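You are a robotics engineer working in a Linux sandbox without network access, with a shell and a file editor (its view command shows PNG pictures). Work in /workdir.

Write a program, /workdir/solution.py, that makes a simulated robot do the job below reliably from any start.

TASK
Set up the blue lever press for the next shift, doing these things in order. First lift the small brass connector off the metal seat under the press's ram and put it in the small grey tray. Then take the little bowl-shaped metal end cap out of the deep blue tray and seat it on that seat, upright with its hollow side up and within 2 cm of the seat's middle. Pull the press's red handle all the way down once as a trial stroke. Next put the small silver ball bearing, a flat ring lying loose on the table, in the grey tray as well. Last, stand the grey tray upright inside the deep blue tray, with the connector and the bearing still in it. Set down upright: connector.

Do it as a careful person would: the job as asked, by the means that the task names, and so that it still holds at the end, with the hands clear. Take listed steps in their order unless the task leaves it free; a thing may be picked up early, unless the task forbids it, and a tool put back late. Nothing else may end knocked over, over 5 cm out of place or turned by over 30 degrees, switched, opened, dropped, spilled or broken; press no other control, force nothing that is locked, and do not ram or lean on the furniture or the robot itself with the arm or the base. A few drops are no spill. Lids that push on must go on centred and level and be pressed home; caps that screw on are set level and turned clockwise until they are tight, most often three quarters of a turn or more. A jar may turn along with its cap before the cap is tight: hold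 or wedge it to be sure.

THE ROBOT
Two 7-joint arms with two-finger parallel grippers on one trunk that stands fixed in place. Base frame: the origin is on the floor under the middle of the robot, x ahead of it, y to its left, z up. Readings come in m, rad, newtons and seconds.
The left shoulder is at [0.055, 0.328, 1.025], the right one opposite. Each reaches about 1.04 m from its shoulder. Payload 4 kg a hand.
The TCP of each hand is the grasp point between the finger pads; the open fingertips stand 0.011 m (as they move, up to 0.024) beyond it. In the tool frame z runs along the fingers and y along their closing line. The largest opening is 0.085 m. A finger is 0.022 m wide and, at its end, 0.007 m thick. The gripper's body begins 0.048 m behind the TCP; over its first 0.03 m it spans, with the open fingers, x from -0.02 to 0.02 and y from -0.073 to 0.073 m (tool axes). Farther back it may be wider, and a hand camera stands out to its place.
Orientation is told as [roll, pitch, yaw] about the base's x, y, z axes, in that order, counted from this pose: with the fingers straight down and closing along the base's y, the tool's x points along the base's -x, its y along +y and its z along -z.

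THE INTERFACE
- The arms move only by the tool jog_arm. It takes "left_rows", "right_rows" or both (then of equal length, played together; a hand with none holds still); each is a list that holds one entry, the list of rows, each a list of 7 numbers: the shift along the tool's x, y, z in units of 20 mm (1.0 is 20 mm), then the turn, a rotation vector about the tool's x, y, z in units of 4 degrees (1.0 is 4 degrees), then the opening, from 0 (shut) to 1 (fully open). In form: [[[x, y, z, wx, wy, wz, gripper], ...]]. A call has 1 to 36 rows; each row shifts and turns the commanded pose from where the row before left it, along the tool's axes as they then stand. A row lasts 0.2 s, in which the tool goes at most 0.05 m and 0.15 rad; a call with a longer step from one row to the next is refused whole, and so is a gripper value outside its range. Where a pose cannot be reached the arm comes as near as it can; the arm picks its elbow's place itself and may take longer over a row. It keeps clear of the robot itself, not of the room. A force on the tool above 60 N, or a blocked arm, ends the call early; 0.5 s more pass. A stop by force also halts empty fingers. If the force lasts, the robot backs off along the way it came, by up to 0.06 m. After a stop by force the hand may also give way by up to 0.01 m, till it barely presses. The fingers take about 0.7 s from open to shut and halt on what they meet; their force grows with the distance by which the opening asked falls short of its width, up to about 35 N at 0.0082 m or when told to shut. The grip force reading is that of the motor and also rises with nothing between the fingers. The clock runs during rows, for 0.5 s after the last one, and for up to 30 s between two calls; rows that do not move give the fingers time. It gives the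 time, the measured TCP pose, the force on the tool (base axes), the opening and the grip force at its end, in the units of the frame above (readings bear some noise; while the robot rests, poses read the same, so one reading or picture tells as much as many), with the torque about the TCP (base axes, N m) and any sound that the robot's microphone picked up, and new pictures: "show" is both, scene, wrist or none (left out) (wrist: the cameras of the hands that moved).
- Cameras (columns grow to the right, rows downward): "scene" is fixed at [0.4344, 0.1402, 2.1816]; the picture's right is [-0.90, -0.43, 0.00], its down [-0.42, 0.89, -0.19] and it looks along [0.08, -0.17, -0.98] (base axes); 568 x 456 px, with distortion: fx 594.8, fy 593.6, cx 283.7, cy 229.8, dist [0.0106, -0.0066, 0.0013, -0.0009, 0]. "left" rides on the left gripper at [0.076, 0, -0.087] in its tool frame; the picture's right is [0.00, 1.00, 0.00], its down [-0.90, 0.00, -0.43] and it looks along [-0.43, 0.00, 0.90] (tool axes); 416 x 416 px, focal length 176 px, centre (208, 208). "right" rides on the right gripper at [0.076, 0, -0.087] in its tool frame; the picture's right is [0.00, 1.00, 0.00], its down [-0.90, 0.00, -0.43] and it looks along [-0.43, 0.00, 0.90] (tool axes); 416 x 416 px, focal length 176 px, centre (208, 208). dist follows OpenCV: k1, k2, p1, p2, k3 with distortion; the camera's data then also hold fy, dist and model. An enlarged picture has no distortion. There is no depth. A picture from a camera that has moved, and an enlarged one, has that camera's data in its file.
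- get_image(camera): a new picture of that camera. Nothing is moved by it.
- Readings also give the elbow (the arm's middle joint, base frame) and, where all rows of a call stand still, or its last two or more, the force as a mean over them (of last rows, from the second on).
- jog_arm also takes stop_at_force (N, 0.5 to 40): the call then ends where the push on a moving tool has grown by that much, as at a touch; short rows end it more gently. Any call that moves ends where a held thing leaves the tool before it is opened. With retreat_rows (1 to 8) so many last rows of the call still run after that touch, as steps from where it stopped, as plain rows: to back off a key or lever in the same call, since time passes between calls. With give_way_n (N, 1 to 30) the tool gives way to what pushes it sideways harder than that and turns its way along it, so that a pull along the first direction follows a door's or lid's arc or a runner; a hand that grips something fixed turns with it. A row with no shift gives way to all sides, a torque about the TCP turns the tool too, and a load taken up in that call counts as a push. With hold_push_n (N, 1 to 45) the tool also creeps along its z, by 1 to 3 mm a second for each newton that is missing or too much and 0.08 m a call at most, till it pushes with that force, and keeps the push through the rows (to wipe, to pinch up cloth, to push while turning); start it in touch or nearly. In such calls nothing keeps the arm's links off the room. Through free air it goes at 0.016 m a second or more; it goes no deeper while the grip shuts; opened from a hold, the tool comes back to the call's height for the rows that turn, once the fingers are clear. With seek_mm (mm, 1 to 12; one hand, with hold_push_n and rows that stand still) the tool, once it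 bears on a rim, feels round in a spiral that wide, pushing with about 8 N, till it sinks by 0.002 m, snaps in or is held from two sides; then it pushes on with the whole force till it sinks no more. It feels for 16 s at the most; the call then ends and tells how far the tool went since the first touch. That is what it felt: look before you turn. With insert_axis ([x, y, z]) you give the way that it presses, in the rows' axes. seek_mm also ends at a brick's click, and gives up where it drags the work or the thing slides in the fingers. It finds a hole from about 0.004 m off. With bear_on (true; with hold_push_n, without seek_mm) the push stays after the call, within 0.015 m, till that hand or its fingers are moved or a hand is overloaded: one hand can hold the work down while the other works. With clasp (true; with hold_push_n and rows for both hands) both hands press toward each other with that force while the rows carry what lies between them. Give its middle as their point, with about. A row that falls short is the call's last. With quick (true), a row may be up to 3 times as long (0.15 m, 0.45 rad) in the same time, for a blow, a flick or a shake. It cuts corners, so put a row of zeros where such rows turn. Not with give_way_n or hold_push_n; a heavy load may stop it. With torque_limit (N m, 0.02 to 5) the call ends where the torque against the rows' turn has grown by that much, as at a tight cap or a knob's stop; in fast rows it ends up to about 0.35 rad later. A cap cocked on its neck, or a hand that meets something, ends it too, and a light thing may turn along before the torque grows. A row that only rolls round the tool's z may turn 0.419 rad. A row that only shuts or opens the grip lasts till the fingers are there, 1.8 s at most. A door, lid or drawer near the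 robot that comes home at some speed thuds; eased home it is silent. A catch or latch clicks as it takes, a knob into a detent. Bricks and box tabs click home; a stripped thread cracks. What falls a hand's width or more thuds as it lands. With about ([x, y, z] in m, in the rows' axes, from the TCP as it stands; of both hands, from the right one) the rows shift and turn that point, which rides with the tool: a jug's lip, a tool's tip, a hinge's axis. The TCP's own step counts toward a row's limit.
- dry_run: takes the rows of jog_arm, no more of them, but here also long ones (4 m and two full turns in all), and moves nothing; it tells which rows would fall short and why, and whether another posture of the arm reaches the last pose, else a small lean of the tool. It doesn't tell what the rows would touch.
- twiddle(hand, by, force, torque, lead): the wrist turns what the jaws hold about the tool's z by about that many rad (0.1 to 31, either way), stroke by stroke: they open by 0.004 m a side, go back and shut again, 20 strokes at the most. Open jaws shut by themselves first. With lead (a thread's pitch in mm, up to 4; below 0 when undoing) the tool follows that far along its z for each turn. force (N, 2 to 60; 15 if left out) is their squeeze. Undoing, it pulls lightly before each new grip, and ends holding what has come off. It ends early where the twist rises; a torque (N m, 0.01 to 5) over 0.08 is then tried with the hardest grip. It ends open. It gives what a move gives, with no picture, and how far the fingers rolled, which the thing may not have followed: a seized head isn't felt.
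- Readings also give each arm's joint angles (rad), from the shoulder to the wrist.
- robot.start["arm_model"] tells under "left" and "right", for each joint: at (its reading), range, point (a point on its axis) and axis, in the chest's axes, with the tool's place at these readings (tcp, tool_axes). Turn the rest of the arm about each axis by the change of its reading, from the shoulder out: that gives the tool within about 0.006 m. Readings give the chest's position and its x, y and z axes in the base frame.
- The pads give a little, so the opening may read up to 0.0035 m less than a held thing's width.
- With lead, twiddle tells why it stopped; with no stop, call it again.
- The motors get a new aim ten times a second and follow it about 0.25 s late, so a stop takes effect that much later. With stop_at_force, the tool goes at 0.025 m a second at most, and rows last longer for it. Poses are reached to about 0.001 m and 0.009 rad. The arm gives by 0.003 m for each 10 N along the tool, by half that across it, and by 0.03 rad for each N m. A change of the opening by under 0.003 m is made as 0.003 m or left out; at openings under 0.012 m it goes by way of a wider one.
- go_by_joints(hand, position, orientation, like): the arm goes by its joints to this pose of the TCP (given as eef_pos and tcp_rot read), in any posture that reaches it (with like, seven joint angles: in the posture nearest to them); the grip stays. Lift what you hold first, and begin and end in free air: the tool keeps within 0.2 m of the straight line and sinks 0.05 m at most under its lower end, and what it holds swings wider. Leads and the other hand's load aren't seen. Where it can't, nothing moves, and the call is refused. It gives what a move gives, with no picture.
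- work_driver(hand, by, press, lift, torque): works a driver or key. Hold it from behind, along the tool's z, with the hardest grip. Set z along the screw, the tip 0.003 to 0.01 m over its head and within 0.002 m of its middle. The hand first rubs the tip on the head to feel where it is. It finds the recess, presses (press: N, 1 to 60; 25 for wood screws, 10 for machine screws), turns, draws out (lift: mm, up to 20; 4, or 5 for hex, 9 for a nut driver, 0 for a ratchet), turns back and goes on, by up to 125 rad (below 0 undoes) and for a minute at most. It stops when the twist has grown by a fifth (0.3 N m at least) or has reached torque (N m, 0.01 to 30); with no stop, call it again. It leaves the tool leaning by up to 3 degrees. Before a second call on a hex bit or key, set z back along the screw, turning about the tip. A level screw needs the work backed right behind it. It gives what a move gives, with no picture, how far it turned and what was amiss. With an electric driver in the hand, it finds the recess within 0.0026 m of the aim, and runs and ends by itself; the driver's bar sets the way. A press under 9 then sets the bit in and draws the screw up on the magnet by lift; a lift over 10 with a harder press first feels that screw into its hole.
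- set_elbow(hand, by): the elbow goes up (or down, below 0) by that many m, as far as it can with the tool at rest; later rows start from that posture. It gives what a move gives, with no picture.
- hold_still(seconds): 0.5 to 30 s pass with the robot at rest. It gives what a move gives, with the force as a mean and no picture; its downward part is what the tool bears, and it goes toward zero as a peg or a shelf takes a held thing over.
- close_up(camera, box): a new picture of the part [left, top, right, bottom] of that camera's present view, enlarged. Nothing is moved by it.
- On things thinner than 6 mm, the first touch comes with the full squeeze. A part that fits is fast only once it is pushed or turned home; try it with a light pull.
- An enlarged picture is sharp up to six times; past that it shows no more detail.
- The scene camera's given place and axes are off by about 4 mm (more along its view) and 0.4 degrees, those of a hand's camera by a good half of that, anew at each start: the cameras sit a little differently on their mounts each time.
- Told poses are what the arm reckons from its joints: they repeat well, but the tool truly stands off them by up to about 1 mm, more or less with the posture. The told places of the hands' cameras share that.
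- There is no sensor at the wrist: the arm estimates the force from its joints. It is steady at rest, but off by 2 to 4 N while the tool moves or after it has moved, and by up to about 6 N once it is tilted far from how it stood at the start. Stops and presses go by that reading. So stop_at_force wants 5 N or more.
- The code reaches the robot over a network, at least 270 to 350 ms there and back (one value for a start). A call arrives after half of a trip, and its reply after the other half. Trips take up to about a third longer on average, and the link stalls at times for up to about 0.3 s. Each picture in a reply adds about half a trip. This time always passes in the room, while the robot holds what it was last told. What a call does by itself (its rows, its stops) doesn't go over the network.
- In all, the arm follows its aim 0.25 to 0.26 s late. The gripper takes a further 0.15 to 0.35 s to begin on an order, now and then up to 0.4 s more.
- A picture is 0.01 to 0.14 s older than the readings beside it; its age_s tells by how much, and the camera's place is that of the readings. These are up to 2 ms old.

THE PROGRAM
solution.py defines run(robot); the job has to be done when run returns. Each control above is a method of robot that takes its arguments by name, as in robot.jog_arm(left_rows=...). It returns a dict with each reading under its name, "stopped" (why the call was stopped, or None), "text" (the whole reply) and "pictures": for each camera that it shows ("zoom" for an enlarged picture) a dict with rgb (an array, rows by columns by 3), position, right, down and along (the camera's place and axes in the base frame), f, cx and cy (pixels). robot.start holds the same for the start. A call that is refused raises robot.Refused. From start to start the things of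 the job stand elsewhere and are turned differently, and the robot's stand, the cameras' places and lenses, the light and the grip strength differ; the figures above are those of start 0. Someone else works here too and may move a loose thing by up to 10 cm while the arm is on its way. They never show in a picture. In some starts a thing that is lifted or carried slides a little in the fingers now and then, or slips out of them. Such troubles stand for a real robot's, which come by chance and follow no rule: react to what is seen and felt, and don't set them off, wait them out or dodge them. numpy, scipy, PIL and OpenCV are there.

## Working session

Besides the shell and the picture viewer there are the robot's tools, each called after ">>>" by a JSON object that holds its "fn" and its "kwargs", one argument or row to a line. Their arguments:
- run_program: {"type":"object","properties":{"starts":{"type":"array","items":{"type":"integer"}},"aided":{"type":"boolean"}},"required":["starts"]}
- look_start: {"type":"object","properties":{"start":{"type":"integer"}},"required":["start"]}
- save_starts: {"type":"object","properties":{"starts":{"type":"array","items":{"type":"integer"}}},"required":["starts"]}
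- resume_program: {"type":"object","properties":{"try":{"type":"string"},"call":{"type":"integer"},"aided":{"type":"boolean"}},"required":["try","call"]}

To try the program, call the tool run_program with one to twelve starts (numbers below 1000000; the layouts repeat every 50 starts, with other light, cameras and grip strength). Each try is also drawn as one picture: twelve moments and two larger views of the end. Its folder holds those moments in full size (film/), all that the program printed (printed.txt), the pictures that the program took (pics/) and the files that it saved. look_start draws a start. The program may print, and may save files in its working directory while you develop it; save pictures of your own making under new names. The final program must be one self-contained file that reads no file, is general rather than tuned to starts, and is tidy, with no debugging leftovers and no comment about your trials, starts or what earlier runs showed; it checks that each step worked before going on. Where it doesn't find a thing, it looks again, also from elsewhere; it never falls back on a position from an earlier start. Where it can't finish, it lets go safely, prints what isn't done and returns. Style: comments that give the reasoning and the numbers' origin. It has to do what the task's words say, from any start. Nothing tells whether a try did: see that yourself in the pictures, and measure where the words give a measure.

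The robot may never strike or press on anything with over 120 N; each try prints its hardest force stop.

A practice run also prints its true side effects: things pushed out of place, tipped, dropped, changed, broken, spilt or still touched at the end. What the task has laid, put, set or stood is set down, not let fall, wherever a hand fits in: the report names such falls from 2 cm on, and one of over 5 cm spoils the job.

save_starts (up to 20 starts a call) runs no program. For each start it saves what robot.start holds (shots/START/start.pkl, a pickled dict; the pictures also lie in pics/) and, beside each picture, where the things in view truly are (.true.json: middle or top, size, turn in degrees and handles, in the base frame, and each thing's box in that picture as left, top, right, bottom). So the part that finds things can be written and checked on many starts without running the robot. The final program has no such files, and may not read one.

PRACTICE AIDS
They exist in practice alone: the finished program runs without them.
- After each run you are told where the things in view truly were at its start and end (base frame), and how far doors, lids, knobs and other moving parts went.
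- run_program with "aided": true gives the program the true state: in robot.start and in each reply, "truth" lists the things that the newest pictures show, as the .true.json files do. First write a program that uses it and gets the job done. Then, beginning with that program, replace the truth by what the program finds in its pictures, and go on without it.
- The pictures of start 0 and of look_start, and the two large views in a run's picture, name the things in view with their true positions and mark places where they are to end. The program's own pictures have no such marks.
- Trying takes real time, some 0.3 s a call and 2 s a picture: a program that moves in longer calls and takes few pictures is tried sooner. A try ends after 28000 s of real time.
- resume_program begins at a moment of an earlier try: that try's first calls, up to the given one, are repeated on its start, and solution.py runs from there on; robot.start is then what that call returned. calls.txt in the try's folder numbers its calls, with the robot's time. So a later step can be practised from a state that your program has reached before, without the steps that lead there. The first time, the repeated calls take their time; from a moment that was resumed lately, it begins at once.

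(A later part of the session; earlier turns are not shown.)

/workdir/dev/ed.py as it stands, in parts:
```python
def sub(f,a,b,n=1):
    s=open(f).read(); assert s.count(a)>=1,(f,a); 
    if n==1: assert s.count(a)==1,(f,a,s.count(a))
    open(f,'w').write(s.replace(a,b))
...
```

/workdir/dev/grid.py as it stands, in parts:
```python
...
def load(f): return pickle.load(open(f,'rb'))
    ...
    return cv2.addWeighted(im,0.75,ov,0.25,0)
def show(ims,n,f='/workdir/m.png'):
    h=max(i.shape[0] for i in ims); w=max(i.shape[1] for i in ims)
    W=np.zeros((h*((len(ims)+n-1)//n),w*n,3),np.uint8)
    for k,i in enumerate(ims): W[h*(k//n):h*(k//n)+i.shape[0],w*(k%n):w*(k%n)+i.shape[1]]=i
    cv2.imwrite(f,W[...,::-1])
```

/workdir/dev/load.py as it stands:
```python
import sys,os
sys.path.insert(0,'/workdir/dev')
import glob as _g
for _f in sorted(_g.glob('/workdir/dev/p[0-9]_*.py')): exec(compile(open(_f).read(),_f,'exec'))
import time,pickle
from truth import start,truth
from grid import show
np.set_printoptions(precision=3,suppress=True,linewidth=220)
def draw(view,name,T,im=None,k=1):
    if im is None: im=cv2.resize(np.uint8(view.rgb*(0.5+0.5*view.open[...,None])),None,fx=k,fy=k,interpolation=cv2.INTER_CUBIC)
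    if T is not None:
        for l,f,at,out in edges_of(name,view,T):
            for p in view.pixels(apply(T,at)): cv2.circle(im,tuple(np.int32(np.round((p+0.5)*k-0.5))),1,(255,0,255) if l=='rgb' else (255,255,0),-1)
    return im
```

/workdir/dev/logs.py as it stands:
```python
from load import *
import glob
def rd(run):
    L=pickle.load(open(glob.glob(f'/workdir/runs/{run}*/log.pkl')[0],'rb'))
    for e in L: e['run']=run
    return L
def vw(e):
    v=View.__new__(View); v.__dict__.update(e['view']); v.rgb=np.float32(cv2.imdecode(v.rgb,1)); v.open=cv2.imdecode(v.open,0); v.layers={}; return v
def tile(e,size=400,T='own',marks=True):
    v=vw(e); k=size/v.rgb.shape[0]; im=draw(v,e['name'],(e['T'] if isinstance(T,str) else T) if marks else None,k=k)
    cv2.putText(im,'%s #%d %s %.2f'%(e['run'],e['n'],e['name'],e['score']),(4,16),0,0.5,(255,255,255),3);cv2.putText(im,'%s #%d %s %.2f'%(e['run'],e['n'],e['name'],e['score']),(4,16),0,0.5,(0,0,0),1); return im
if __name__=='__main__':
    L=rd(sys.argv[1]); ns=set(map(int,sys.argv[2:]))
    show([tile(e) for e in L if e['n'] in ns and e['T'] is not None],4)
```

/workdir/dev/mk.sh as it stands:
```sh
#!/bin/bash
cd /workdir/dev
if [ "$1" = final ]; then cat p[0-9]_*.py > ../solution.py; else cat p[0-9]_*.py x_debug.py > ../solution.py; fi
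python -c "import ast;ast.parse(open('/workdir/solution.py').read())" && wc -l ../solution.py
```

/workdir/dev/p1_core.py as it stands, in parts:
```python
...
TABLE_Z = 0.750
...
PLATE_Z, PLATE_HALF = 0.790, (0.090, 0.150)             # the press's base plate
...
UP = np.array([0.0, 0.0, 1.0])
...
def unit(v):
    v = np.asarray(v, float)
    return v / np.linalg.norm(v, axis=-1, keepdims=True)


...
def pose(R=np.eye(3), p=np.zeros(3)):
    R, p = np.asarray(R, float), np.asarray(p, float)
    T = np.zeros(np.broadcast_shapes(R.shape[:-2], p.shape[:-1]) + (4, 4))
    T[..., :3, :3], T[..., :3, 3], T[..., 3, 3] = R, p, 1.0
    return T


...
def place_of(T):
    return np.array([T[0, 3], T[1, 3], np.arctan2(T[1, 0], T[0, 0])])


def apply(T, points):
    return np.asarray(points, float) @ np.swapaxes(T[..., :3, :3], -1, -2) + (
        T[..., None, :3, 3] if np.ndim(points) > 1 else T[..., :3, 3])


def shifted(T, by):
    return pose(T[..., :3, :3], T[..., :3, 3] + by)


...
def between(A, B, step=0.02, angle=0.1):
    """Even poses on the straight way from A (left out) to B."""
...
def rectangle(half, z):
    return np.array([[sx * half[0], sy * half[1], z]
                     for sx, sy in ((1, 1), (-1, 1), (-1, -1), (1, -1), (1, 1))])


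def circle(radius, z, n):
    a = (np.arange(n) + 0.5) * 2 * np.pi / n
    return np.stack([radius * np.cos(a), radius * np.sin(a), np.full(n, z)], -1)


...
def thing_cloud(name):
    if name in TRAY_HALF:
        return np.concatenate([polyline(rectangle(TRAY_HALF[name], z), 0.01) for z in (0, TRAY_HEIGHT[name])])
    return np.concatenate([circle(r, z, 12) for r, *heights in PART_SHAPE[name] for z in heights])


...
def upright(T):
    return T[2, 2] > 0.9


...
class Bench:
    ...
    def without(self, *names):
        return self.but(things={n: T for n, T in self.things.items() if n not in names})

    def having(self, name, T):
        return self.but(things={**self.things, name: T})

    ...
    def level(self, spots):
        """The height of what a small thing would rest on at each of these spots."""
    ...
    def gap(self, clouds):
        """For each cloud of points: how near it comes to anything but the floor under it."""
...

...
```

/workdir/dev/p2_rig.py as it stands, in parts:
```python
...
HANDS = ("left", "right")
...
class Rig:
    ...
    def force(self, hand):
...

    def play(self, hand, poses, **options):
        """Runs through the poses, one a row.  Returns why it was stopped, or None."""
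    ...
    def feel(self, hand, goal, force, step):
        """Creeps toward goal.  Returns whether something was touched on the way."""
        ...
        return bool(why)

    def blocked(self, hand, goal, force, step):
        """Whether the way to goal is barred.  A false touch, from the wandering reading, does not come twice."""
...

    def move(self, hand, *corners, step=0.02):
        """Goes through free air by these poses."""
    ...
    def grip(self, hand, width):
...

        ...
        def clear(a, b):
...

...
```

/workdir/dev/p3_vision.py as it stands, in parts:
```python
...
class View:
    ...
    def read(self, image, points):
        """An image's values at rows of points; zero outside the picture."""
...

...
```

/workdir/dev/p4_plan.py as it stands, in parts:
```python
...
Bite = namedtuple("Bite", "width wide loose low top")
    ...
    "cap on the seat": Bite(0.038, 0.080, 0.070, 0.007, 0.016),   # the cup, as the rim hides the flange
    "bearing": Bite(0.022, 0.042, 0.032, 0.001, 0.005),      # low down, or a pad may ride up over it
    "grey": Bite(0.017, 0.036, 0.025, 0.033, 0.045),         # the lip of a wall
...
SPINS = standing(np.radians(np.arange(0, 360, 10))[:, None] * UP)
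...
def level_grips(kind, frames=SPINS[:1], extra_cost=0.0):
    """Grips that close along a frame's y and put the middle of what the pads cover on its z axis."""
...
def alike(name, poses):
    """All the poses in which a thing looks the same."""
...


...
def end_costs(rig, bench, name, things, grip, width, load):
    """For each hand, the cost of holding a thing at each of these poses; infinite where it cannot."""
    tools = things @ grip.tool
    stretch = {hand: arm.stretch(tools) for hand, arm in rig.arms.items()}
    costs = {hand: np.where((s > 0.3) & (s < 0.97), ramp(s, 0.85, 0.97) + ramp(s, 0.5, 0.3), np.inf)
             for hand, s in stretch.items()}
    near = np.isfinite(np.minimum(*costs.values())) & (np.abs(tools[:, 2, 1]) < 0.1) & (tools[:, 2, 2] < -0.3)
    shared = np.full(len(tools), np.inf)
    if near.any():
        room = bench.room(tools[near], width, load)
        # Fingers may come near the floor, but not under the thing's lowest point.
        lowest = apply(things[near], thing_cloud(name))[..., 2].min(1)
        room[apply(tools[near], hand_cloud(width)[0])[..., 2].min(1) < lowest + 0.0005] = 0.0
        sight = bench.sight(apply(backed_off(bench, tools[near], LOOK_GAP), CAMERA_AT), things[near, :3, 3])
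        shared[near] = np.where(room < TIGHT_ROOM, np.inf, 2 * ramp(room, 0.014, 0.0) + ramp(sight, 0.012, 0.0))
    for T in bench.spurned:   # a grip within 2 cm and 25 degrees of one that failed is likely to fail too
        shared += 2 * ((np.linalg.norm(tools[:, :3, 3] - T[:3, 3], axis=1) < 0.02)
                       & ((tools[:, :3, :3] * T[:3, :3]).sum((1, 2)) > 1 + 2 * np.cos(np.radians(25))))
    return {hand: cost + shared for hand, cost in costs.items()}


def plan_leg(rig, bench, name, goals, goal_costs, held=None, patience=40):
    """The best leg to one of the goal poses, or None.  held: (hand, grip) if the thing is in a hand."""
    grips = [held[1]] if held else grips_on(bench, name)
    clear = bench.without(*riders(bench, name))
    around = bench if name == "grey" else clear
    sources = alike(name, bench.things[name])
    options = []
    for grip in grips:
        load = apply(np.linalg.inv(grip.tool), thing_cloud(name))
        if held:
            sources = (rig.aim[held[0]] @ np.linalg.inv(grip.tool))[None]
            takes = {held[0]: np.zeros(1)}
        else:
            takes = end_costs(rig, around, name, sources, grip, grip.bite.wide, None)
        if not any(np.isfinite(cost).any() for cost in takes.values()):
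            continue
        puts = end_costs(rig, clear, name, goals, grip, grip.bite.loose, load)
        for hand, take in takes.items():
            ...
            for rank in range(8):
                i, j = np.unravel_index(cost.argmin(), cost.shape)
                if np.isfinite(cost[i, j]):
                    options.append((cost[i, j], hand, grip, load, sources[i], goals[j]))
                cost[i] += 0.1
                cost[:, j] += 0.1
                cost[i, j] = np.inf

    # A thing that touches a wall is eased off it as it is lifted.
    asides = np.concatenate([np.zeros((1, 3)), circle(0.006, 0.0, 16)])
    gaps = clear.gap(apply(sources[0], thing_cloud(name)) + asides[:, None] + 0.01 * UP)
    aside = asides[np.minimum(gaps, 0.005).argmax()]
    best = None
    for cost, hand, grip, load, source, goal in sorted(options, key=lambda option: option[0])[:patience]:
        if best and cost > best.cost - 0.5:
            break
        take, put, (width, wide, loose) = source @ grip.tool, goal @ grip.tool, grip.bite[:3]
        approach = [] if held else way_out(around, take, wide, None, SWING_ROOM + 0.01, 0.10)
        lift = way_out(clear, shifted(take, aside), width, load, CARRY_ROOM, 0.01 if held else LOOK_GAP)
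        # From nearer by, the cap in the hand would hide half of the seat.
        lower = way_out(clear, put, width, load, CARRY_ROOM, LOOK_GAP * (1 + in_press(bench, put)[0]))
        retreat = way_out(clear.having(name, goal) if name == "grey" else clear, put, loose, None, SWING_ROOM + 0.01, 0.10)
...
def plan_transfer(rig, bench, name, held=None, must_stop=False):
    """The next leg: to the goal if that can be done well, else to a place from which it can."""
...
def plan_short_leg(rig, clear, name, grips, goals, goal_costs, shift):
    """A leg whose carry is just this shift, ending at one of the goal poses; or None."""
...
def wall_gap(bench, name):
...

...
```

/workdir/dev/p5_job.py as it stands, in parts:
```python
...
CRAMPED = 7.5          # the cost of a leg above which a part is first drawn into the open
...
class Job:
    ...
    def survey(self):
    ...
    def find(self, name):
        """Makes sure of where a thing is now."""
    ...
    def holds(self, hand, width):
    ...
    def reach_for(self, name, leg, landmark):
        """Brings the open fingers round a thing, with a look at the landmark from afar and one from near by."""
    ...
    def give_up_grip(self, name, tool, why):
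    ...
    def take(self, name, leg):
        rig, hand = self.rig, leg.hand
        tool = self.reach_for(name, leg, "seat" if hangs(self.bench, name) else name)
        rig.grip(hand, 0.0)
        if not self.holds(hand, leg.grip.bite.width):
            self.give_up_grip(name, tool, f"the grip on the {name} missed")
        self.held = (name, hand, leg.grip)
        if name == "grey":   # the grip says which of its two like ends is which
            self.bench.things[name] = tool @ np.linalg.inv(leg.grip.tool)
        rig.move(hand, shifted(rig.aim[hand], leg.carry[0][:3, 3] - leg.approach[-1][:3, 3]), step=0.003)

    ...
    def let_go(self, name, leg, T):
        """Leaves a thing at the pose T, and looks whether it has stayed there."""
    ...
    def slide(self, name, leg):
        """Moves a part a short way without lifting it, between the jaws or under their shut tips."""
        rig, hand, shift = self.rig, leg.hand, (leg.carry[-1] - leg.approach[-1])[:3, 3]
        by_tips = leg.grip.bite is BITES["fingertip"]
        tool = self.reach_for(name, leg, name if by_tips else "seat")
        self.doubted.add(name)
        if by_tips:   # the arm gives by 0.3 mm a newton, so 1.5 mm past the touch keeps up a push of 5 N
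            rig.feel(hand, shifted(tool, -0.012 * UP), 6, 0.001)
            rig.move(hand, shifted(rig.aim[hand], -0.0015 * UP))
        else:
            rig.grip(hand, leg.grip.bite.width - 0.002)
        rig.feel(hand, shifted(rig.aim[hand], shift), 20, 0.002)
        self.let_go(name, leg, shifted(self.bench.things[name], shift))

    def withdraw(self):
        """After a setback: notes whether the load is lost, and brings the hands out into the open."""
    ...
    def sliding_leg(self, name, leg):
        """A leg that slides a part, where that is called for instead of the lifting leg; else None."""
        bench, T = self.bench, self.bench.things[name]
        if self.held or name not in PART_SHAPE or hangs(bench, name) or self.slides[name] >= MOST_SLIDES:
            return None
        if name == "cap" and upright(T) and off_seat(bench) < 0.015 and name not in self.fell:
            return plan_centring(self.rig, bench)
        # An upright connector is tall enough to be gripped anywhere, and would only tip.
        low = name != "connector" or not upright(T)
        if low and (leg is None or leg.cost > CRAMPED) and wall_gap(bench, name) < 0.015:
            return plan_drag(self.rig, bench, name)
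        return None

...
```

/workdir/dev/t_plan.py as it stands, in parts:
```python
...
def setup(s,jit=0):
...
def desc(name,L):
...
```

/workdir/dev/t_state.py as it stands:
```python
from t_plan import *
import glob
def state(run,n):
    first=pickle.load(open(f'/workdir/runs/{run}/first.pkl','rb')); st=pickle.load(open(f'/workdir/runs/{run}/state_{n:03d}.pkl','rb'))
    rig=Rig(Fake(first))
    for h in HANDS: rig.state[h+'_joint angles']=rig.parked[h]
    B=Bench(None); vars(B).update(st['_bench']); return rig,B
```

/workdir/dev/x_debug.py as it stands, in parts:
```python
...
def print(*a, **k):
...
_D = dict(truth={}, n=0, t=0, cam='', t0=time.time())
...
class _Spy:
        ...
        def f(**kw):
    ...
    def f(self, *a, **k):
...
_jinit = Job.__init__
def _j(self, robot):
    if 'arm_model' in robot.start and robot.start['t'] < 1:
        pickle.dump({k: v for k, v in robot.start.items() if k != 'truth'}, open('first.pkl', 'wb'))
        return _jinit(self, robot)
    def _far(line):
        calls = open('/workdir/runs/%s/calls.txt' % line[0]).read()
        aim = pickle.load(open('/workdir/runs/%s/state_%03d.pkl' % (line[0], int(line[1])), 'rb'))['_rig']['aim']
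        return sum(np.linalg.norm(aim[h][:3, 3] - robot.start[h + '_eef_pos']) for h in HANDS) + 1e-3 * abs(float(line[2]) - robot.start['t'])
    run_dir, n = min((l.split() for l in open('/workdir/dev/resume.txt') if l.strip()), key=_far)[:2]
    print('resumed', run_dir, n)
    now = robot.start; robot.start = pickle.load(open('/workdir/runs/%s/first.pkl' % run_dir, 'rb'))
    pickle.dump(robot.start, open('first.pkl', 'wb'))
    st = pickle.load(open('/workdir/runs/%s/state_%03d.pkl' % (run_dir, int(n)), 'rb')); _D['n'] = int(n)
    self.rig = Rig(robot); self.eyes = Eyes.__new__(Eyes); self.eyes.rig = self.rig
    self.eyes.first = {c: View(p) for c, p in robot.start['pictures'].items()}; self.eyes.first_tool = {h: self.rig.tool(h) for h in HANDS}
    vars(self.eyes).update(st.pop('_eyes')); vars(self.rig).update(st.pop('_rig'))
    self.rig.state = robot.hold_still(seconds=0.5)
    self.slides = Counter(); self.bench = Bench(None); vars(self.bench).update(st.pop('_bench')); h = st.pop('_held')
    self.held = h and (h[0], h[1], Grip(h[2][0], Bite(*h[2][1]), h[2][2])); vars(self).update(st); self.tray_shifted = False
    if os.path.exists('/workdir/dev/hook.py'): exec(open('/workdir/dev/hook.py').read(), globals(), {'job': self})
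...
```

```bash
cd /workdir/dev; cat > hook.py <<'E'
def _exp(job):
    rig = job.rig
    def where():
        t = _D['truth'].get('bearing'); return t and (t['centre'], t['tilt'])
    for leans, depth, lead, wayl in (((10, 20), 0.0015, 0.0, (-0.5, 0.86, 0)), ((10, 20), 0.004, 0.0, (-0.5, 0.86, 0)), ((55, 60), 0.004, 0.0, (-0.5, 0.86, 0))):
        try:
            job.find('bearing'); B = job.bench; clear = B.without('bearing'); T = B.things['bearing']
            way = B.press[:3, :3] @ unit(wayl)
            grips = [g for g in level_grips('fingertip') if leans[0] - 1 < np.degrees(np.arccos(min(1, -g.tool[2, 2]))) < leans[1] + 1]
            top = T[:3, 3] + 0.007 * UP; leads = np.array([0.0, 0.002, 0.004])
            goals = (pose(B.press[:3, :3], top + np.outer(leads, -B.press[:3, 0]) + 0.012 * way)[:, None] @ SPINS).reshape(-1, 4, 4)
            leg = plan_short_leg(rig, clear, 'bearing', grips, goals, np.repeat(300 * leads, len(SPINS)), 0.012 * way)
            if leg is None: print('EXP no leg', leans); continue
            hand = leg.hand
            print('EXP', leans, depth, hand, 'lean', np.degrees(np.arccos(-leg.grip.tool[2, 2])), 'tip at', apply(np.linalg.inv(T) @ leg.approach[-1], [[-0.011, 0, 0.0242], [0.011, 0, 0.0242]]), where())
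            tool = job.reach_for('bearing', leg, 'bearing')
            rig.state = rig.robot.hold_still(seconds=0.5); print('  free', rig.force(hand), rig.tool(hand)[:3, 3])
            rig.feel(hand, shifted(tool, -0.012 * UP), 6, 0.001)
            rig.move(hand, shifted(rig.aim[hand], -depth * UP))
            rig.state = rig.robot.hold_still(seconds=0.5); print('  pressed', rig.force(hand), rig.tool(hand)[:3, 3])
            for k in range(3):
                rig.play(hand, between(rig.aim[hand], shifted(rig.aim[hand], 0.004 * way), 0.001), show='wrist')
                print('  drag', rig.force(hand), rig.tool(hand)[:3, 3], where())
            job.let_go('bearing', leg, T)
            print('  after', where())
        except Setback as e:
            print('EXP setback', e); job.withdraw()
_exp(job)
job.work = lambda: None
E
./mk.sh
```

```text
2087 ../solution.py
```

>>> {"fn": "resume_program", "kwargs": {
  "try": "022_start17",
  "call": 240,
  "aided": true
}}

```text
start 17: the program ran to its end; ended at 645 s after 41 calls; force stops 0; side effects: none; picture: runs/028_start17/film.png
truly, at the start (base frame, m): hose connector middle [0.82, -0.212, 0.828], turned -45.0 degrees; ball bearing tray inside top [0.839, 0.264, 0.757], turned -36.0 degrees; end cap middle [0.417, -0.006, 0.765], turned -109.0 degrees; lever press nest top [0.82, -0.212, 0.81], turned -135.0 degrees; lever press handle middle [0.776, -0.224, 1.313], turned to -0.0 degrees (shut 0.0, open 80.0); ball bearing middle [0.762, -0.122, 0.753], turned 44.0 degrees; ball bearing tray middle [0.839, 0.264, 0.772], turned -36.0 degrees; end cap tray inside top [0.444, -0.016, 0.757], turned -107.0 degrees
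truly, at the end (base frame, m): hose connector middle [0.721, 0.157, 0.775], turned -46.0 degrees; ball bearing tray inside top [0.721, 0.157, 0.757], turned -44.0 degrees; end cap middle [0.82, -0.212, 0.818], turned 142.0 degrees; lever press nest top [0.82, -0.212, 0.81], turned -135.0 degrees; lever press handle middle [0.776, -0.224, 1.313], turned to -0.0 degrees (shut 0.0, open 80.0); ball bearing middle [0.766, -0.123, 0.753], turned 47.0 degrees; ball bearing tray middle [0.721, 0.157, 0.772], turned -44.0 degrees; end cap tray inside top [0.444, -0.016, 0.757], turned -107.0 degrees
truly, parts that move: lever press handle turns from 0 (shut) to 80 (open) degrees: -0 at the start, -0 to 76.3 on the way, -0 at the end; lever press ram slides from 0 (shut) to 80 (open) mm: -0 at the start, -0 to 76.3 on the way, 0 at the end
Not done, or not confirmed: the bearing is in the grey tray; the grey tray stands in the blue one
END #281 t645 [963s]
```

```bash
cd /workdir; cut -c1-220 runs/028_start17/dbg.txt
```

```text
resumed 022_start17 240
#241 t568 [826s] find bearing
   #242 t568 see bearing   scenez s0.73 v1.00 [ 0.7645 -0.1218  0.75  ] err  -1.5   2.2 dz 0
EXP no leg (10, 20)
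#242 t568 [828s] find bearing
   #243 t568 see bearing   scenez s0.74 v1.00 [ 0.7645 -0.1217  0.75  ] err  -1.5   2.3 dz 0
EXP no leg (10, 20)
#243 t568 [830s] find bearing
   #244 t568 see bearing   scenez s0.74 v1.00 [ 0.7645 -0.1217  0.75  ] err  -1.5   2.3 dz 0
EXP (55, 60) 0.004 left lean 59.999999999999986 tip at [[-0.0019  0.      0.009 ]
 [ 0.0091  0.      0.0281]] ([0.766, -0.124, 0.753], 0)
   #252 t590 see bearing   leftz  s0.76 v0.96 [ 0.7658 -0.1226  0.75  ] err  -0.2   1.4 dz 0
   #253 shut: 0.0000 [-1.5 -0.6  1.3]
   #255 t595 see bearing   leftz  s0.04 v0.02 [ 0.7511 -0.1386  0.75  ] err -14.9 -14.6 dz 0
   #255 t595 see bearing   leftz  s0.09 v0.52 [ 0.7856 -0.1124  0.79  ] err  19.6  11.6 dz 40
   #256 t595 see bearing   leftz  s0.04 v0.06 [ 0.7315 -0.1502  0.75  ] err -34.5 -26.2 dz 0
   #256 t595 see bearing   leftz  s0.21 v0.44 [ 0.8523 -0.2106  0.81  ] err  86.3 -86.6 dz 60
   #258 t601 jog_arm left [0.753, -0.111, 0.7908] F [0.7, 2.0, 1.6] op 0.0 
   #259 t602 jog_arm left [0.7534, -0.1105, 0.7806] F [-0.5, 1.1, 1.6] op 0.0 
  free [-0.5  1.1  1.6] [ 0.7534 -0.1107  0.7814]
   #261 t606 jog_arm left [0.7536, -0.1103, 0.7788] F [-0.6, 1.3, 1.9] op 0.0 stopped in row 9 (left hand): the force on the tool changed by as much as was asked; the commanded pose now lies on the row's line, as far alo
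  pressed [-3.1  1.  10. ] [ 0.7536 -0.1105  0.7786]
  drag [-3.6 -1.1  9.6] [ 0.7537 -0.1104  0.7786] ([0.766, -0.124, 0.753], 0)
  drag [-1.8 -4.4  8.3] [ 0.7539 -0.1098  0.7786] ([0.766, -0.124, 0.753], 0)
  drag [-3.2 -4.   9.2] [ 0.7556 -0.1049  0.7783] ([0.766, -0.124, 0.753], 1)
   #268 shut: 0.0000 [-3.1 -3.9  8.7]
   #272 t623 see bearing   leftz  s0.76 v1.00 [ 0.7655 -0.1223  0.75  ] err  -0.5   0.7 dz 0
  after ([0.766, -0.123, 0.753], 0)
#272 t623 [931s] withdraw 
Not done, or not confirmed: the bearing is in the grey tray; the grey tray stands in the blue one
END #281 t645 [963s]
```

```bash
cd /workdir/dev; mv hook.py hook_drag.py.txt
python - <<'E'
s=open('x_debug.py').read()
s=s.replace("""        return _jinit(self, robot)
""","""        _jinit(self, robot)
        if os.path.exists('/workdir/dev/hook0.py'): exec(open('/workdir/dev/hook0.py').read(), globals(), {'job': self})
        return
""")
open('x_debug.py','w').write(s)
E
cat > hook0.py <<'E'
def _exp(job):
    rig = job.rig
    job.survey(); job.find('cap'); job.doubted.clear()
    def where(n):
        t = _D['truth'].get(n); return t and (t['centre'], t['tilt'])
    name = 'cap'
    for leans in ((0, 0),):
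        try:
            B = job.bench; clear = B.without(name); T = B.things[name]
            way = B.things['blue'][:3, 1] * np.sign(B.things['blue'][:3, 1] @ (B.things['blue'] - T)[:3, 3])
            grips = [g for g in level_grips('fingertip') if leans[0] - 1 < np.degrees(np.arccos(min(1, -g.tool[2, 2]))) < leans[1] + 1]
            top = T[:3, 3] + 0.016 * UP - 0.012 * way
            goals = (pose(B.press[:3, :3], top + 0.024 * way) @ SPINS).reshape(-1, 4, 4)
            leg = plan_short_leg(rig, clear, name, grips, goals, 0.0, 0.024 * way)
            if leg is None: print('EXP no leg', leans); continue
            hand = leg.hand
            tool = job.reach_for(name, leg, name)
            rig.state = rig.robot.hold_still(seconds=0.5); print('  free', rig.force(hand), rig.tool(hand)[:3, 3], where(name))
            rig.feel(hand, shifted(tool, -0.012 * UP), 6, 0.001)
            rig.move(hand, shifted(rig.aim[hand], -0.003 * UP))
            rig.state = rig.robot.hold_still(seconds=0.5); print('  pressed', rig.force(hand), rig.tool(hand)[:3, 3])
            for k in range(4):
                rig.play(hand, between(rig.aim[hand], shifted(rig.aim[hand], 0.005 * way), 0.001), show='wrist')
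                print('  drag', rig.force(hand), rig.tool(hand)[:3, 3], where(name))
            job.let_go(name, leg, T)
            print('  after', where(name))
        except Setback as e:
            print('EXP setback', e); job.withdraw()
_exp(job)
job.work = lambda: None
E
./mk.sh
```

```text
2089 ../solution.py
```

>>> {"fn": "run_program", "kwargs": {
  "starts": [4],
  "aided": true
}}

```text
start 4: the program ran to its end; ended at 129 s after 53 calls; force stops 0; side effects: none; picture: runs/029_start4/film.png
truly, at the start (base frame, m): hose connector middle [0.82, -0.212, 0.828], turned -45.0 degrees; ball bearing tray inside top [0.674, 0.291, 0.757], turned 4.0 degrees; end cap middle [0.479, 0.035, 0.765], turned 20.0 degrees; lever press nest top [0.82, -0.212, 0.81], turned -135.0 degrees; lever press handle middle [0.776, -0.224, 1.313], turned to -0.0 degrees (shut 0.0, open 80.0); ball bearing middle [0.646, -0.088, 0.753], turned 130.0 degrees; ball bearing tray middle [0.674, 0.291, 0.772], turned 4.0 degrees; end cap tray inside top [0.47, 0.062, 0.757], turned 22.0 degrees; end cap tray middle [0.47, 0.062, 0.805], turned 22.0 degrees
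truly, at the end (base frame, m): hose connector middle [0.82, -0.212, 0.828], turned -45.0 degrees; ball bearing tray inside top [0.674, 0.291, 0.757], turned 4.0 degrees; end cap middle [0.471, 0.053, 0.765], turned 20.0 degrees; lever press nest top [0.82, -0.212, 0.81], turned -135.0 degrees; lever press handle middle [0.776, -0.224, 1.313], turned to -0.0 degrees (shut 0.0, open 80.0); ball bearing middle [0.646, -0.088, 0.753], turned 130.0 degrees; ball bearing tray middle [0.674, 0.291, 0.772], turned 4.0 degrees; end cap tray inside top [0.47, 0.062, 0.757], turned 22.0 degrees
truly, parts that move: lever press handle turns from 0 (shut) to 80 (open) degrees: -0 at the start, -0 to -0 on the way, -0 at the end; lever press ram slides from 0 (shut) to 80 (open) mm: -0 at the start, -0 to -0 on the way, -0 at the end
Not done, or not confirmed: the connector stands in the grey tray; the cap is on the seat; the trial stroke is made; the bearing is in the grey tray; the grey tray stands in the blue one
END #53 t129 [202s]
```

```bash
cd /workdir; cut -c1-200 runs/029_start4/dbg.txt | tail -28
```

```text
#8 t11 [22s] hunt grey
   #9 t11 see grey      scene  s0.65 v1.00 [0.676  0.2994 0.75  ] err   2.0   8.4 yaw -0.0 dz 0
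   #9 t11 see grey      scene  s0.23 v0.53 [ 0.8899 -0.2167  0.79  ] err 215.9 -507.7 yaw -42.7 dz 40
#9 t11 [41s] peek [ 0.8233 -0.2076  0.81  ]
   #14 t41 see seat      leftz  s0.54 v1.00 [ 0.8225 -0.2106  0.    ] err   2.5   1.4
   #15 t41 see connector leftz  s0.54 v1.00 [ 0.8226 -0.2111  0.81  ] err   2.6   0.9 dz 0
#15 t41 [73s] find cap
#15 t41 [73s] hunt cap
   #20 t54 see cap       scenez s0.66 v1.00 [0.4787 0.0396 0.757 ] err  -0.3   4.6 dz 0
   #21 t54 see cap       scenez s0.65 v1.00 [0.4787 0.0394 0.757 ] err  -0.3   4.4 dz 0
   #29 t76 see cap       leftz  s0.68 v1.00 [0.4778 0.0381 0.757 ] err  -1.2   3.1 dz 0
   #30 shut: 0.0000 [-1.  -0.7  0. ]
   #32 t82 see cap       leftz  s0.67 v1.00 [0.4786 0.0379 0.757 ] err  -0.4   2.9 dz 0
   #33 t86 jog_arm left [0.4835, 0.027, 0.8094] F [0.1, -0.8, 0.1] op 0.0 
   #34 t88 jog_arm left [0.4835, 0.027, 0.7987] F [-0.4, -0.2, 0.7] op 0.0 
  free [-0.5 -0.4  0.8] [0.4835 0.0267 0.7992] ([0.479, 0.035, 0.765], 0)
   #36 t92 jog_arm left [0.4844, 0.0268, 0.7967] F [-0.7, 0.4, -0.5] op 0.0 stopped in row 9 (left hand): the force on the tool changed by as much as was asked; the commanded pose now lies on the row'
  pressed [-1.9  0.7 10. ] [0.4848 0.0267 0.7966]
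  drag [ 0.6 -2.7  7.6] [0.4838 0.0287 0.7966] ([0.478, 0.038, 0.765], 0)
  drag [ 0.1 -2.6  8.3] [0.4817 0.0331 0.7966] ([0.476, 0.042, 0.765], 0)
  drag [ 1.  -2.9  9.2] [0.4802 0.0373 0.7969] ([0.474, 0.046, 0.765], 0)
  drag [ 0.9 -3.   9.4] [0.4786 0.0414 0.7967] ([0.473, 0.05, 0.765], 0)
   #44 shut: 0.0000 [ 0.8 -3.2  9.4]
   #48 t110 see cap       leftz  s0.63 v1.00 [0.4705 0.0559 0.757 ] err  -0.5   2.9 dz 0
  after ([0.471, 0.053, 0.765], 0)
#48 t110 [180s] withdraw 
Not done, or not confirmed: the connector stands in the grey tray; the cap is on the seat; the trial stroke is made; the bearing is in the grey tray; the grey tray stands in the blue one
END #53 t129 [202s]
```

```bash
cd /workdir/dev; rm hook0.py; cat > t_bias.py <<'E'
from logs import *
import re,os
for d in sorted(glob.glob('/workdir/runs/021_*')+glob.glob('/workdir/runs/022_*')+glob.glob('/workdir/runs/029_*')):
    run=os.path.basename(d); L=pickle.load(open(d+'/log.pkl','rb'))
    m=open(d+'/dbg.txt').readline()
    mt=[np.array(list(map(float,x.split(',')))) for x in re.findall(r'\[([^\]]*)\]',m)]
    o='%-12s'%run
    for k,h in enumerate(HANDS):
        E=[]
        for e in L:
            t=e['truth'].get(e['name'])
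            if not e['cam'].startswith(h) or e['name'] not in('cap','bearing','connector','seat') or not t or e['T'] is None or e['score']<0.4 or t.get('tilt',0)>2: continue
            v=e['view']; p=np.array(t.get('centre',t.get('top'))); err=np.append(e['T'][:2,3]-p[:2],0)
            if np.linalg.norm(err)>0.008 or np.linalg.norm(p-v['origin'])>0.24: continue
            r=unit(v['axes'][0]*[1,1,0]); f=np.cross(UP,r)
            E.append([err@r,err@f,err[0],err[1]])
        E=np.array(E)*1e3
        o+=' | %s mount %s n%2d'%(h[0],np.round(mt[k]*1e3,1),len(E))+(' right %4.1f±%.1f fwd %4.1f±%.1f  x %4.1f y %4.1f'%(E[:,0].mean(),E[:,0].std(),E[:,1].mean(),E[:,1].std(),E[:,2].mean(),E[:,3].mean()) if len(E) else ' '*48)
    print(o)
E
python t_bias.py
```

```text
021_start13  | l mount [ 1.  -0.   3.7] n 0                                                 | r mount [ 3.9 -0.9  2.1] n11 right  0.1±0.4 fwd  0.4±0.6  x  0.4 y  0.0
021_start18  | l mount [0.8 2.4 1.8] n12 right  1.0±0.3 fwd  1.0±0.4  x  0.4 y -1.3 | r mount [ 1.4  0.1 -3.4] n 2 right  0.0±0.5 fwd  2.2±0.1  x  2.2 y -0.3
021_start19  | l mount [2.  0.3 0.8] n 7 right -0.4±0.3 fwd  0.8±0.3  x  0.8 y  0.2 | r mount [ 1.2  0.7 -2.9] n 9 right  0.9±0.5 fwd  1.1±1.2  x  1.0 y -1.3
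021_start20  | l mount [ 1.7 -2.  -0.3] n 2 right -2.0±0.0 fwd -1.7±0.3  x  0.7 y  2.6 | r mount [ 2.1 -1.1  5. ] n13 right  0.3±0.4 fwd -0.5±0.4  x -0.4 y -0.4
021_start21  | l mount [ 4.1 -0.4 -2.9] n 7 right -0.5±0.3 fwd  0.8±0.5  x  1.0 y -0.0 | r mount [-0.1  2.7 -3.6] n 9 right  0.4±0.6 fwd  0.5±2.4  x -1.2 y -0.9
021_start22  | l mount [-1.1  0.6  1. ] n11 right -2.0±0.6 fwd -0.5±1.1  x  0.5 y  2.1 | r mount [-0.5  1.5  0.2] n 6 right  0.4±0.6 fwd -1.3±0.2  x -1.1 y -0.9
021_start23  | l mount [ 1.8 -0.   3.2] n 3 right  0.5±0.1 fwd -1.4±0.2  x -1.5 y  0.3 | r mount [ 4.8 -0.2  2.2] n 4 right  0.7±0.3 fwd  0.7±0.5  x -0.5 y -0.9
021_start24  | l mount [ 1.7 -1.1 -0.1] n 7 right  0.6±0.5 fwd  0.1±0.4  x -0.4 y -0.4 | r mount [ 2.6 -1.2  5.4] n 6 right  1.0±0.4 fwd -0.2±0.3  x  0.2 y -0.8
021_start25  | l mount [-0.9  1.7 -2.6] n 5 right -0.4±0.9 fwd  0.1±1.2  x -0.2 y  0.9 | r mount [-1.6  0.9 -1.1] n14 right  0.2±0.6 fwd -0.8±0.6  x -1.0 y -0.0
021_start26  | l mount [ 4.5  0.5 -4.3] n 5 right  0.1±0.3 fwd  2.2±0.4  x  1.5 y -1.5 | r mount [-0.9  0.7  0.7] n10 right -0.2±0.6 fwd -0.8±0.5  x -0.4 y  0.9
021_start27  | l mount [ 0.6  1.3 -3.5] n10 right -0.6±0.3 fwd  0.7±0.4  x  0.9 y  0.1 | r mount [ 0.9 -1.4 -5.4] n 3 right -0.6±0.4 fwd -0.8±0.8  x -1.1 y  0.4
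021_start28  | l mount [ 0.7  2.2 -1. ] n 2 right -1.1±0.2 fwd  1.7±0.5  x  2.0 y -0.4 | r mount [ 5.  -3.7 -5.3] n15 right -0.7±0.8 fwd -0.1±0.6  x  0.8 y  0.8
022_start13  | l mount [ 1.  -0.   3.7] n 3 right -1.4±0.7 fwd  1.0±0.4  x  0.7 y  0.4 | r mount [ 3.9 -0.9  2.1] n16 right -0.1±0.3 fwd  0.5±0.4  x  0.3 y  0.1
022_start15  | l mount [ 1.1 -0.7  1.6] n15 right  0.9±1.1 fwd  1.3±0.9  x  0.8 y -1.7 | r mount [-1.4 -0.7  0.6] n 0                                                
022_start16  | l mount [ 0.9  0.6 -1.5] n 6 right -0.0±0.1 fwd  0.5±0.4  x -0.1 y -0.1 | r mount [-0.4 -0.4 -0.6] n 8 right  1.9±1.2 fwd  0.0±1.2  x  0.3 y -2.3
022_start17  | l mount [-1.  -2.1  4.3] n11 right -0.4±0.3 fwd -0.8±0.4  x -0.3 y  0.9 | r mount [ 1.   1.  -3.8] n 8 right  0.3±0.6 fwd  1.0±1.5  x -0.6 y  0.9
022_start21  | l mount [ 4.1 -0.4 -2.9] n 7 right -0.7±0.3 fwd  0.6±0.5  x  0.8 y  0.3 | r mount [-0.1  2.7 -3.6] n 8 right  0.0±0.4 fwd -0.4±0.4  x -0.5 y -0.3
022_start23  | l mount [ 1.8 -0.   3.2] n 8 right -0.1±0.4 fwd -0.3±1.1  x -1.0 y  0.4 | r mount [ 4.8 -0.2  2.2] n11 right  0.5±0.4 fwd -0.2±0.4  x -0.5 y -0.3
022_start25  | l mount [-0.9  1.7 -2.6] n 5 right  0.2±0.5 fwd -0.1±1.2  x -0.7 y  0.7 | r mount [-1.6  0.9 -1.1] n12 right  0.1±0.6 fwd -0.7±0.4  x -0.9 y  0.1
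022_start28  | l mount [ 0.7  2.2 -1. ] n 4 right -0.8±0.4 fwd  2.1±0.5  x  2.2 y -0.6 | r mount [ 5.  -3.7 -5.2] n13 right -0.6±0.7 fwd  0.2±0.7  x  0.9 y  0.3
022_start29  | l mount [-2.   3.  -0.9] n 0                                                 | r mount [ 1.2 -4.9 -1.4] n 1 right -1.2±0.0 fwd  1.3±0.0  x  1.4 y  1.1
022_start6   | l mount [-1.8  2.9 -0.7] n 8 right -0.8±0.2 fwd  0.2±0.6  x  0.3 y  0.9 | r mount [-0.5  2.  -1. ] n10 right -0.7±0.5 fwd  0.8±0.4  x  0.9 y  0.5
022_start8   | l mount [-0.6 -0.5  0.2] n 8 right  1.1±0.9 fwd -0.1±0.8  x -1.0 y -1.1 | r mount [ 3.3 -0.3 -2.8] n 7 right -0.9±1.8 fwd  2.1±0.4  x  1.6 y  2.3
022_start9   | l mount [ 0.7 -1.5  0.9] n10 right  1.3±0.6 fwd  1.8±0.7  x  0.5 y -1.7 | r mount [-0.2 -0.4  1.1] n11 right -0.4±0.4 fwd  0.4±0.5  x  0.4 y  0.2
029_start4   | l mount [-0.2 -2.7 -1.8] n 2 right  0.3±0.1 fwd  2.9±0.0  x -0.4 y  2.9 | r mount [-0.6 -0.5  2.3] n 0                                                
```

```bash
cd /workdir/dev; cat > t_gaps2.py <<'E'
from t_plan import *
import matplotlib; matplotlib.use('Agg'); import matplotlib.pyplot as plt
fig,ax=plt.subplots(1,2,figsize=(14,7))
for s in range(30):
    rig,B=setup(s); p=B.things['bearing'][:3,3]
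    d=min(np.linalg.norm((p-a.shoulder)[:2]) for a in rig.arms.values())
    loc=apply(np.linalg.inv(B.press),p)
    print(s,'press',place_of(B.press)*[1,1,57.3],'bearing',p[:2],'d %.2f'%d)
    ax[0].plot(*p[:2],'o'); ax[0].text(*p[:2],str(s)); ax[0].plot(*apply(B.press,rectangle(PLATE_HALF,0))[:,:2].T,'b',lw=.5)
    ax[1].plot(*loc[:2],'o'); ax[1].text(*loc[:2],str(s))
ax[1].plot(*rectangle(PLATE_HALF,0)[:,:2].T,'b')
for a in ax: a.set_aspect(1)
plt.savefig('/workdir/m.png',dpi=70)
E
python t_gaps2.py 2>&1 | tail -32
```

```text
Traceback (most recent call last):
  File "/workdir/dev/t_gaps2.py", line 2, in <module>
    import matplotlib; matplotlib.use('Agg'); import matplotlib.pyplot as plt
    ^^^^^^^^^^^^^^^^^
ModuleNotFoundError: No module named 'matplotlib'
```

```bash
cd /workdir/dev; cat > t_gaps2.py <<'E'
from t_plan import *
for s in range(30):
    rig,B=setup(s); p=B.things['bearing'][:3,3]
    d=min(np.linalg.norm((p-a.shoulder)[:2]) for a in rig.arms.values())
    print(s,'press',place_of(B.press)*[1,1,57.3],'bearing',p[:2],'d %.2f'%d, 'grey',place_of(B.things['grey'])[:2])
E
python t_gaps2.py 2>&1 | tail -32
```

```text
0 press [ 0.88 -0.02  0.  ] bearing [0.55 0.1 ] d 0.54 grey [0.617 0.227]
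1 press [  0.82   -0.283 -45.003] bearing [0.938 0.153] d 0.90 grey [0.763 0.223]
2 press [  0.82   -0.212 -45.003] bearing [0.65  0.192] d 0.61 grey [0.894 0.135]
3 press [  0.82   -0.212 -45.003] bearing [0.457 0.103] d 0.46 grey [0.721 0.305]
4 press [  0.82   -0.212 -45.003] bearing [ 0.646 -0.088] d 0.64 grey [0.674 0.291]
5 press [  0.82   -0.283 -45.003] bearing [ 0.727 -0.093] d 0.71 grey [0.705 0.227]
6 press [  0.891  -0.212 -45.003] bearing [0.902 0.197] d 0.85 grey [0.686 0.233]
7 press [ 0.88 -0.02  0.  ] bearing [0.859 0.195] d 0.81 grey [0.553 0.064]
8 press [  0.82   -0.212 -45.003] bearing [0.541 0.035] d 0.57 grey [0.678 0.247]
9 press [  0.856  -0.247 -45.003] bearing [0.738 0.151] d 0.70 grey [0.95  0.075]
10 press [  0.82   -0.212 -45.003] bearing [ 0.653 -0.062] d 0.65 grey [0.804 0.09 ]
11 press [  0.82   -0.212 -45.003] bearing [0.907 0.132] d 0.87 grey [0.703 0.356]
12 press [  0.82   -0.212 -45.003] bearing [0.784 0.07 ] d 0.77 grey [0.617 0.217]
13 press [  0.82   -0.283 -45.003] bearing [ 0.644 -0.145] d 0.61 grey [0.561 0.094]
14 press [  0.82   -0.212 -45.003] bearing [0.527 0.209] d 0.48 grey [0.87  0.197]
15 press [0.78 0.43 0.  ] bearing [0.286 0.417] d 0.24 grey [0.473 0.652]
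16 press [  0.82   -0.212 -45.003] bearing [ 0.62  -0.132] d 0.60 grey [0.724 0.091]
17 press [  0.82   -0.212 -45.003] bearing [ 0.762 -0.122] d 0.73 grey [0.839 0.264]
18 press [0.73 0.43 0.  ] bearing [0.543 0.643] d 0.57 grey [0.696 0.747]
19 press [  0.82   -0.212 -45.003] bearing [0.615 0.328] d 0.56 grey [0.764 0.21 ]
20 press [  0.856  -0.247 -45.003] bearing [0.467 0.045] d 0.50 grey [0.769 0.115]
21 press [  0.82   -0.212 -45.003] bearing [ 0.628 -0.192] d 0.59 grey [0.71  0.281]
22 press [  0.82   -0.212 -45.003] bearing [ 0.81  -0.003] d 0.82 grey [0.683 0.052]
23 press [  0.82   -0.212 -45.003] bearing [ 0.75  -0.115] d 0.72 grey [0.919 0.084]
24 press [  0.82   -0.212 -45.003] bearing [0.689 0.036] d 0.70 grey [0.763 0.238]
25 press [  0.82   -0.212 -45.003] bearing [ 0.586 -0.166] d 0.55 grey [0.83  0.225]
26 press [  0.82   -0.283 -45.003] bearing [ 0.62  -0.039] d 0.63 grey [0.716 0.103]
27 press [  0.82   -0.283 -45.003] bearing [ 0.783 -0.001] d 0.80 grey [0.741 0.18 ]
28 press [  0.82   -0.283 -45.003] bearing [ 0.736 -0.037] d 0.74 grey [0.809 0.174]
29 press [  0.891  -0.212 -45.003] bearing [0.815 0.083] d 0.80 grey [0.891 0.215]
```

```bash
cd /workdir/dev; mkdir -p bak4; cp p*.py bak4/; cat ed.py; cat > e1.py <<'E'
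from ed import *
sub('p4_plan.py','''    "bearing": Bite(0.022, 0.042, 0.032, 0.001, 0.005),      # low down, or a pad may ride up over it''',
'''    "bearing": Bite(0.022, 0.042, 0.032, 0.0, 0.004),        # right down, or a pad may ride up over it''')
sub('p4_plan.py','''min(1) < lowest + 0.0005] = 0.0''','''min(1) < lowest] = 0.0''')
sub('p4_plan.py','''    sources = alike(name, bench.things[name])
    options = []
''','''    sources = alike(name, bench.things[name])
    if name == "bearing" and not held:   # by a wall the fingers come down 6 mm off it, and then feel their way up to it
        sources = shifted(sources, off_walls(clear, name, sources[0], 0.009))
    options = []
''')
sub('p4_plan.py','''    # A thing that touches a wall is eased off it as it is lifted.
    asides = np.concatenate([np.zeros((1, 3)), circle(0.006, 0.0, 16)])
    gaps = clear.gap(apply(sources[0], thing_cloud(name)) + asides[:, None] + 0.01 * UP)
    aside = asides[np.minimum(gaps, 0.005).argmax()]
    best = None
''','''    aside = off_walls(clear, name, sources[0], 0.005)   # a thing is eased off a wall as it is lifted
    best = None
''')
sub('p4_plan.py','''def plan_leg(rig, bench, name''','''def off_walls(clear, name, T, near):
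    """The shift of 6 mm that takes a thing farthest from the walls round it; none unless one is this near."""
    shifts = np.concatenate([np.zeros((1, 3)), circle(0.006, 0.0, 32)])
    gaps = clear.gap(apply(T, thing_cloud(name)) + shifts[:, None] + 0.015 * UP)
    return shifts[gaps.argmax() if gaps[0] < near else 0]


def plan_leg(rig, bench, name''')
sub('p5_job.py','''        rig.grip(hand, 0.0)
        if not self.holds(hand, leg.grip.bite.width):
            self.give_up_grip(name, tool, f"the grip on the {name} missed")
''','''        short = (self.bench.things[name] - tool @ np.linalg.inv(leg.grip.tool))[:3, 3]
        if name == "bearing" and np.linalg.norm(short) > 0.003:   # the fingers have come down clear of a wall
            rig.blocked(hand, shifted(tool, short), 6, 0.001)
        rig.grip(hand, 0.0)
        if not self.holds(hand, leg.grip.bite.width):
            self.give_up_grip(name, tool, f"the grip on the {name} missed")
''')
sub('p5_job.py','''        rig.move(hand, shifted(rig.aim[hand], leg.carry[0][:3, 3] - leg.approach[-1][:3, 3]), step=0.003)''',
'''        rig.move(hand, shifted(tool, leg.carry[0][:3, 3] - leg.approach[-1][:3, 3]), step=0.003)''')
sub('p5_job.py','''        if by_tips:   # the arm gives by 0.3 mm a newton, so 1.5 mm past the touch keeps up a push of 5 N
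            rig.feel(hand, shifted(tool, -0.012 * UP), 6, 0.001)
            rig.move(hand, shifted(rig.aim[hand], -0.0015 * UP))
''','''        if by_tips:   # the arm gives by 0.3 mm a newton, so 2 mm past the touch keeps up a push of 6 N
            rig.blocked(hand, shifted(tool, -0.012 * UP), 6, 0.001)
            rig.play(hand, [shifted(rig.aim[hand], -0.002 * UP)])
''')
sub('p5_job.py','''        # An upright connector is tall enough to be gripped anywhere, and would only tip.
        low = name != "connector" or not upright(T)
        if low and (leg is None or leg.cost > CRAMPED) and wall_gap(bench, name) < 0.015:
''','''        # An upright connector is tall enough to be gripped anywhere, and would only tip.
        # The table's mat holds a part more firmly than the fingertips do; a tray's floor does not.
        slides = (name != "connector" or not upright(T)) and bench.level(T[None, :2, 3])[0] > TABLE_Z
        if slides and (leg is None or leg.cost > CRAMPED) and wall_gap(bench, name) < 0.015:
''')
E
PYTHONPATH=. python e1.py && cat > t_17.py <<'E'
from t_state import *
for run,n in (('022_start17',170),('022_start17',240)):
    rig,B=state(run,n); t0=time.time()
    L=plan_transfer(rig,B,'bearing'); print(run,n,wall_gap(B,'bearing'),desc('bearing',L),time.time()-t0,flush=True)
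for loc in ((-0.101,0.023),(-0.101,0.12),(-0.101,-0.1),(-0.104,0.12),(-0.05,0.162),(-0.05,0.167)):
    t0=time.time(); B2=B.having('bearing',B.press@pose(p=[*loc,TABLE_Z]))
    L=plan_transfer(rig,B2,'bearing'); print(loc,desc('bearing',L),time.time()-t0,flush=True)
E
python t_17.py
```

```text
def sub(f,a,b,n=1):
    s=open(f).read(); assert s.count(a)>=1,(f,a); 
    if n==1: assert s.count(a)==1,(f,a,s.count(a))
    open(f,'w').write(s.replace(a,b))
def between(f,a,b,new):
    s=open(f).read(); i=s.index(a); j=s.index(b,i) if b else len(s); open(f,'w').write(s[:i]+new+s[j:])Traceback (most recent call last):
  File "/workdir/dev/t_17.py", line 3, in <module>
    rig,B=state(run,n); t0=time.time()
          ~~~~~^^^^^^^
  File "/workdir/dev/t_state.py", line 4, in state
    first=pickle.load(open(f'/workdir/runs/{run}/first.pkl','rb')); st=pickle.load(open(f'/workdir/runs/{run}/state_{n:03d}.pkl','rb'))
                                                                                   ~~~~^^^^^^^^^^^^^^^^^^^^^^^^^^^^^^^^^^^^^^^^^^^^^^^
FileNotFoundError: [Errno 2] No such file or directory: '/workdir/runs/022_start17/state_170.pkl'
```

```bash
cd /workdir/dev; ls ../runs/022_start17/state_*; sed -i "s/('022_start17',170)/('022_start17',168)/" t_17.py; python - <<'E'
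import glob,re
ns=sorted(int(f[-7:-4]) for f in glob.glob('/workdir/runs/022_start17/state_*.pkl'))
n=max(k for k in ns if k<=170)
s=open('t_17.py').read().replace("'022_start17',168","'022_start17',%d"%n); open('t_17.py','w').write(s)
E
python t_17.py
```

```text
../runs/022_start17/state_002.pkl
../runs/022_start17/state_041.pkl
../runs/022_start17/state_052.pkl
../runs/022_start17/state_077.pkl
../runs/022_start17/state_101.pkl
../runs/022_start17/state_126.pkl
../runs/022_start17/state_166.pkl
../runs/022_start17/state_187.pkl
../runs/022_start17/state_208.pkl
../runs/022_start17/state_240.pkl
../runs/022_start17/state_241.pkl
../runs/022_start17/state_242.pkl
../runs/022_start17/state_243.pkl
../runs/022_start17/state_244.pkl
022_start17 166 0.0056012943387031555 bear* w22 r10d c6.5 2.8823468685150146
022_start17 240 0.0016658380627632141 bear* w22 l55u c9.8 5.4580628871917725
(-0.101, 0.023) bear* w22 l55u c10.0 5.228863477706909
(-0.101, 0.12) bearing NONE 2.658158540725708
(-0.101, -0.1) bear* w22 r10d c6.1 4.0080530643463135
(-0.104, 0.12) bear* w22 l40u c8.4 4.4725730419158936
(-0.05, 0.162) bearing NONE 0.9238896369934082
(-0.05, 0.167) bearing NONE 0.9188363552093506
```

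```bash
cd /workdir/dev; ls hook*; ./mk.sh
```

```text
hook_drag.py.txt
2099 ../solution.py
```

>>> {"fn": "resume_program", "kwargs": {
  "try": "022_start17",
  "call": 240,
  "aided": true
}}

```text
start 17: the program ran to its end; ended at 752 s after 88 calls; force stops 0; side effects: none; picture: runs/030_start17/film.png
truly, at the start (base frame, m): hose connector middle [0.82, -0.212, 0.828], turned -45.0 degrees; ball bearing tray inside top [0.839, 0.264, 0.757], turned -36.0 degrees; end cap middle [0.417, -0.006, 0.765], turned -109.0 degrees; lever press nest top [0.82, -0.212, 0.81], turned -135.0 degrees; lever press handle middle [0.776, -0.224, 1.313], turned to -0.0 degrees (shut 0.0, open 80.0); ball bearing middle [0.762, -0.122, 0.753], turned 44.0 degrees; ball bearing tray middle [0.839, 0.264, 0.772], turned -36.0 degrees; end cap tray inside top [0.444, -0.016, 0.757], turned -107.0 degrees
truly, at the end (base frame, m): hose connector middle [0.439, -0.038, 0.782], turned -108.0 degrees; ball bearing tray inside top [0.439, -0.038, 0.764], turned -106.0 degrees; end cap middle [0.82, -0.212, 0.818], turned 142.0 degrees; lever press nest top [0.82, -0.212, 0.81], turned -135.0 degrees; lever press handle middle [0.776, -0.224, 1.313], turned to -0.0 degrees (shut 0.0, open 80.0); ball bearing middle [0.451, 0.007, 0.767], turned -46.0 degrees; ball bearing tray middle [0.439, -0.038, 0.779], turned -106.0 degrees; end cap tray inside top [0.444, -0.016, 0.757], turned -107.0 degrees
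truly, parts that move: lever press handle turns from 0 (shut) to 80 (open) degrees: -0 at the start, -0 to -0 on the way, -0 at the end; lever press ram slides from 0 (shut) to 80 (open) mm: 0 at the start, 0 to 0 on the way, 0 at the end
The press is set up.
END #328 t748 [327s]
```

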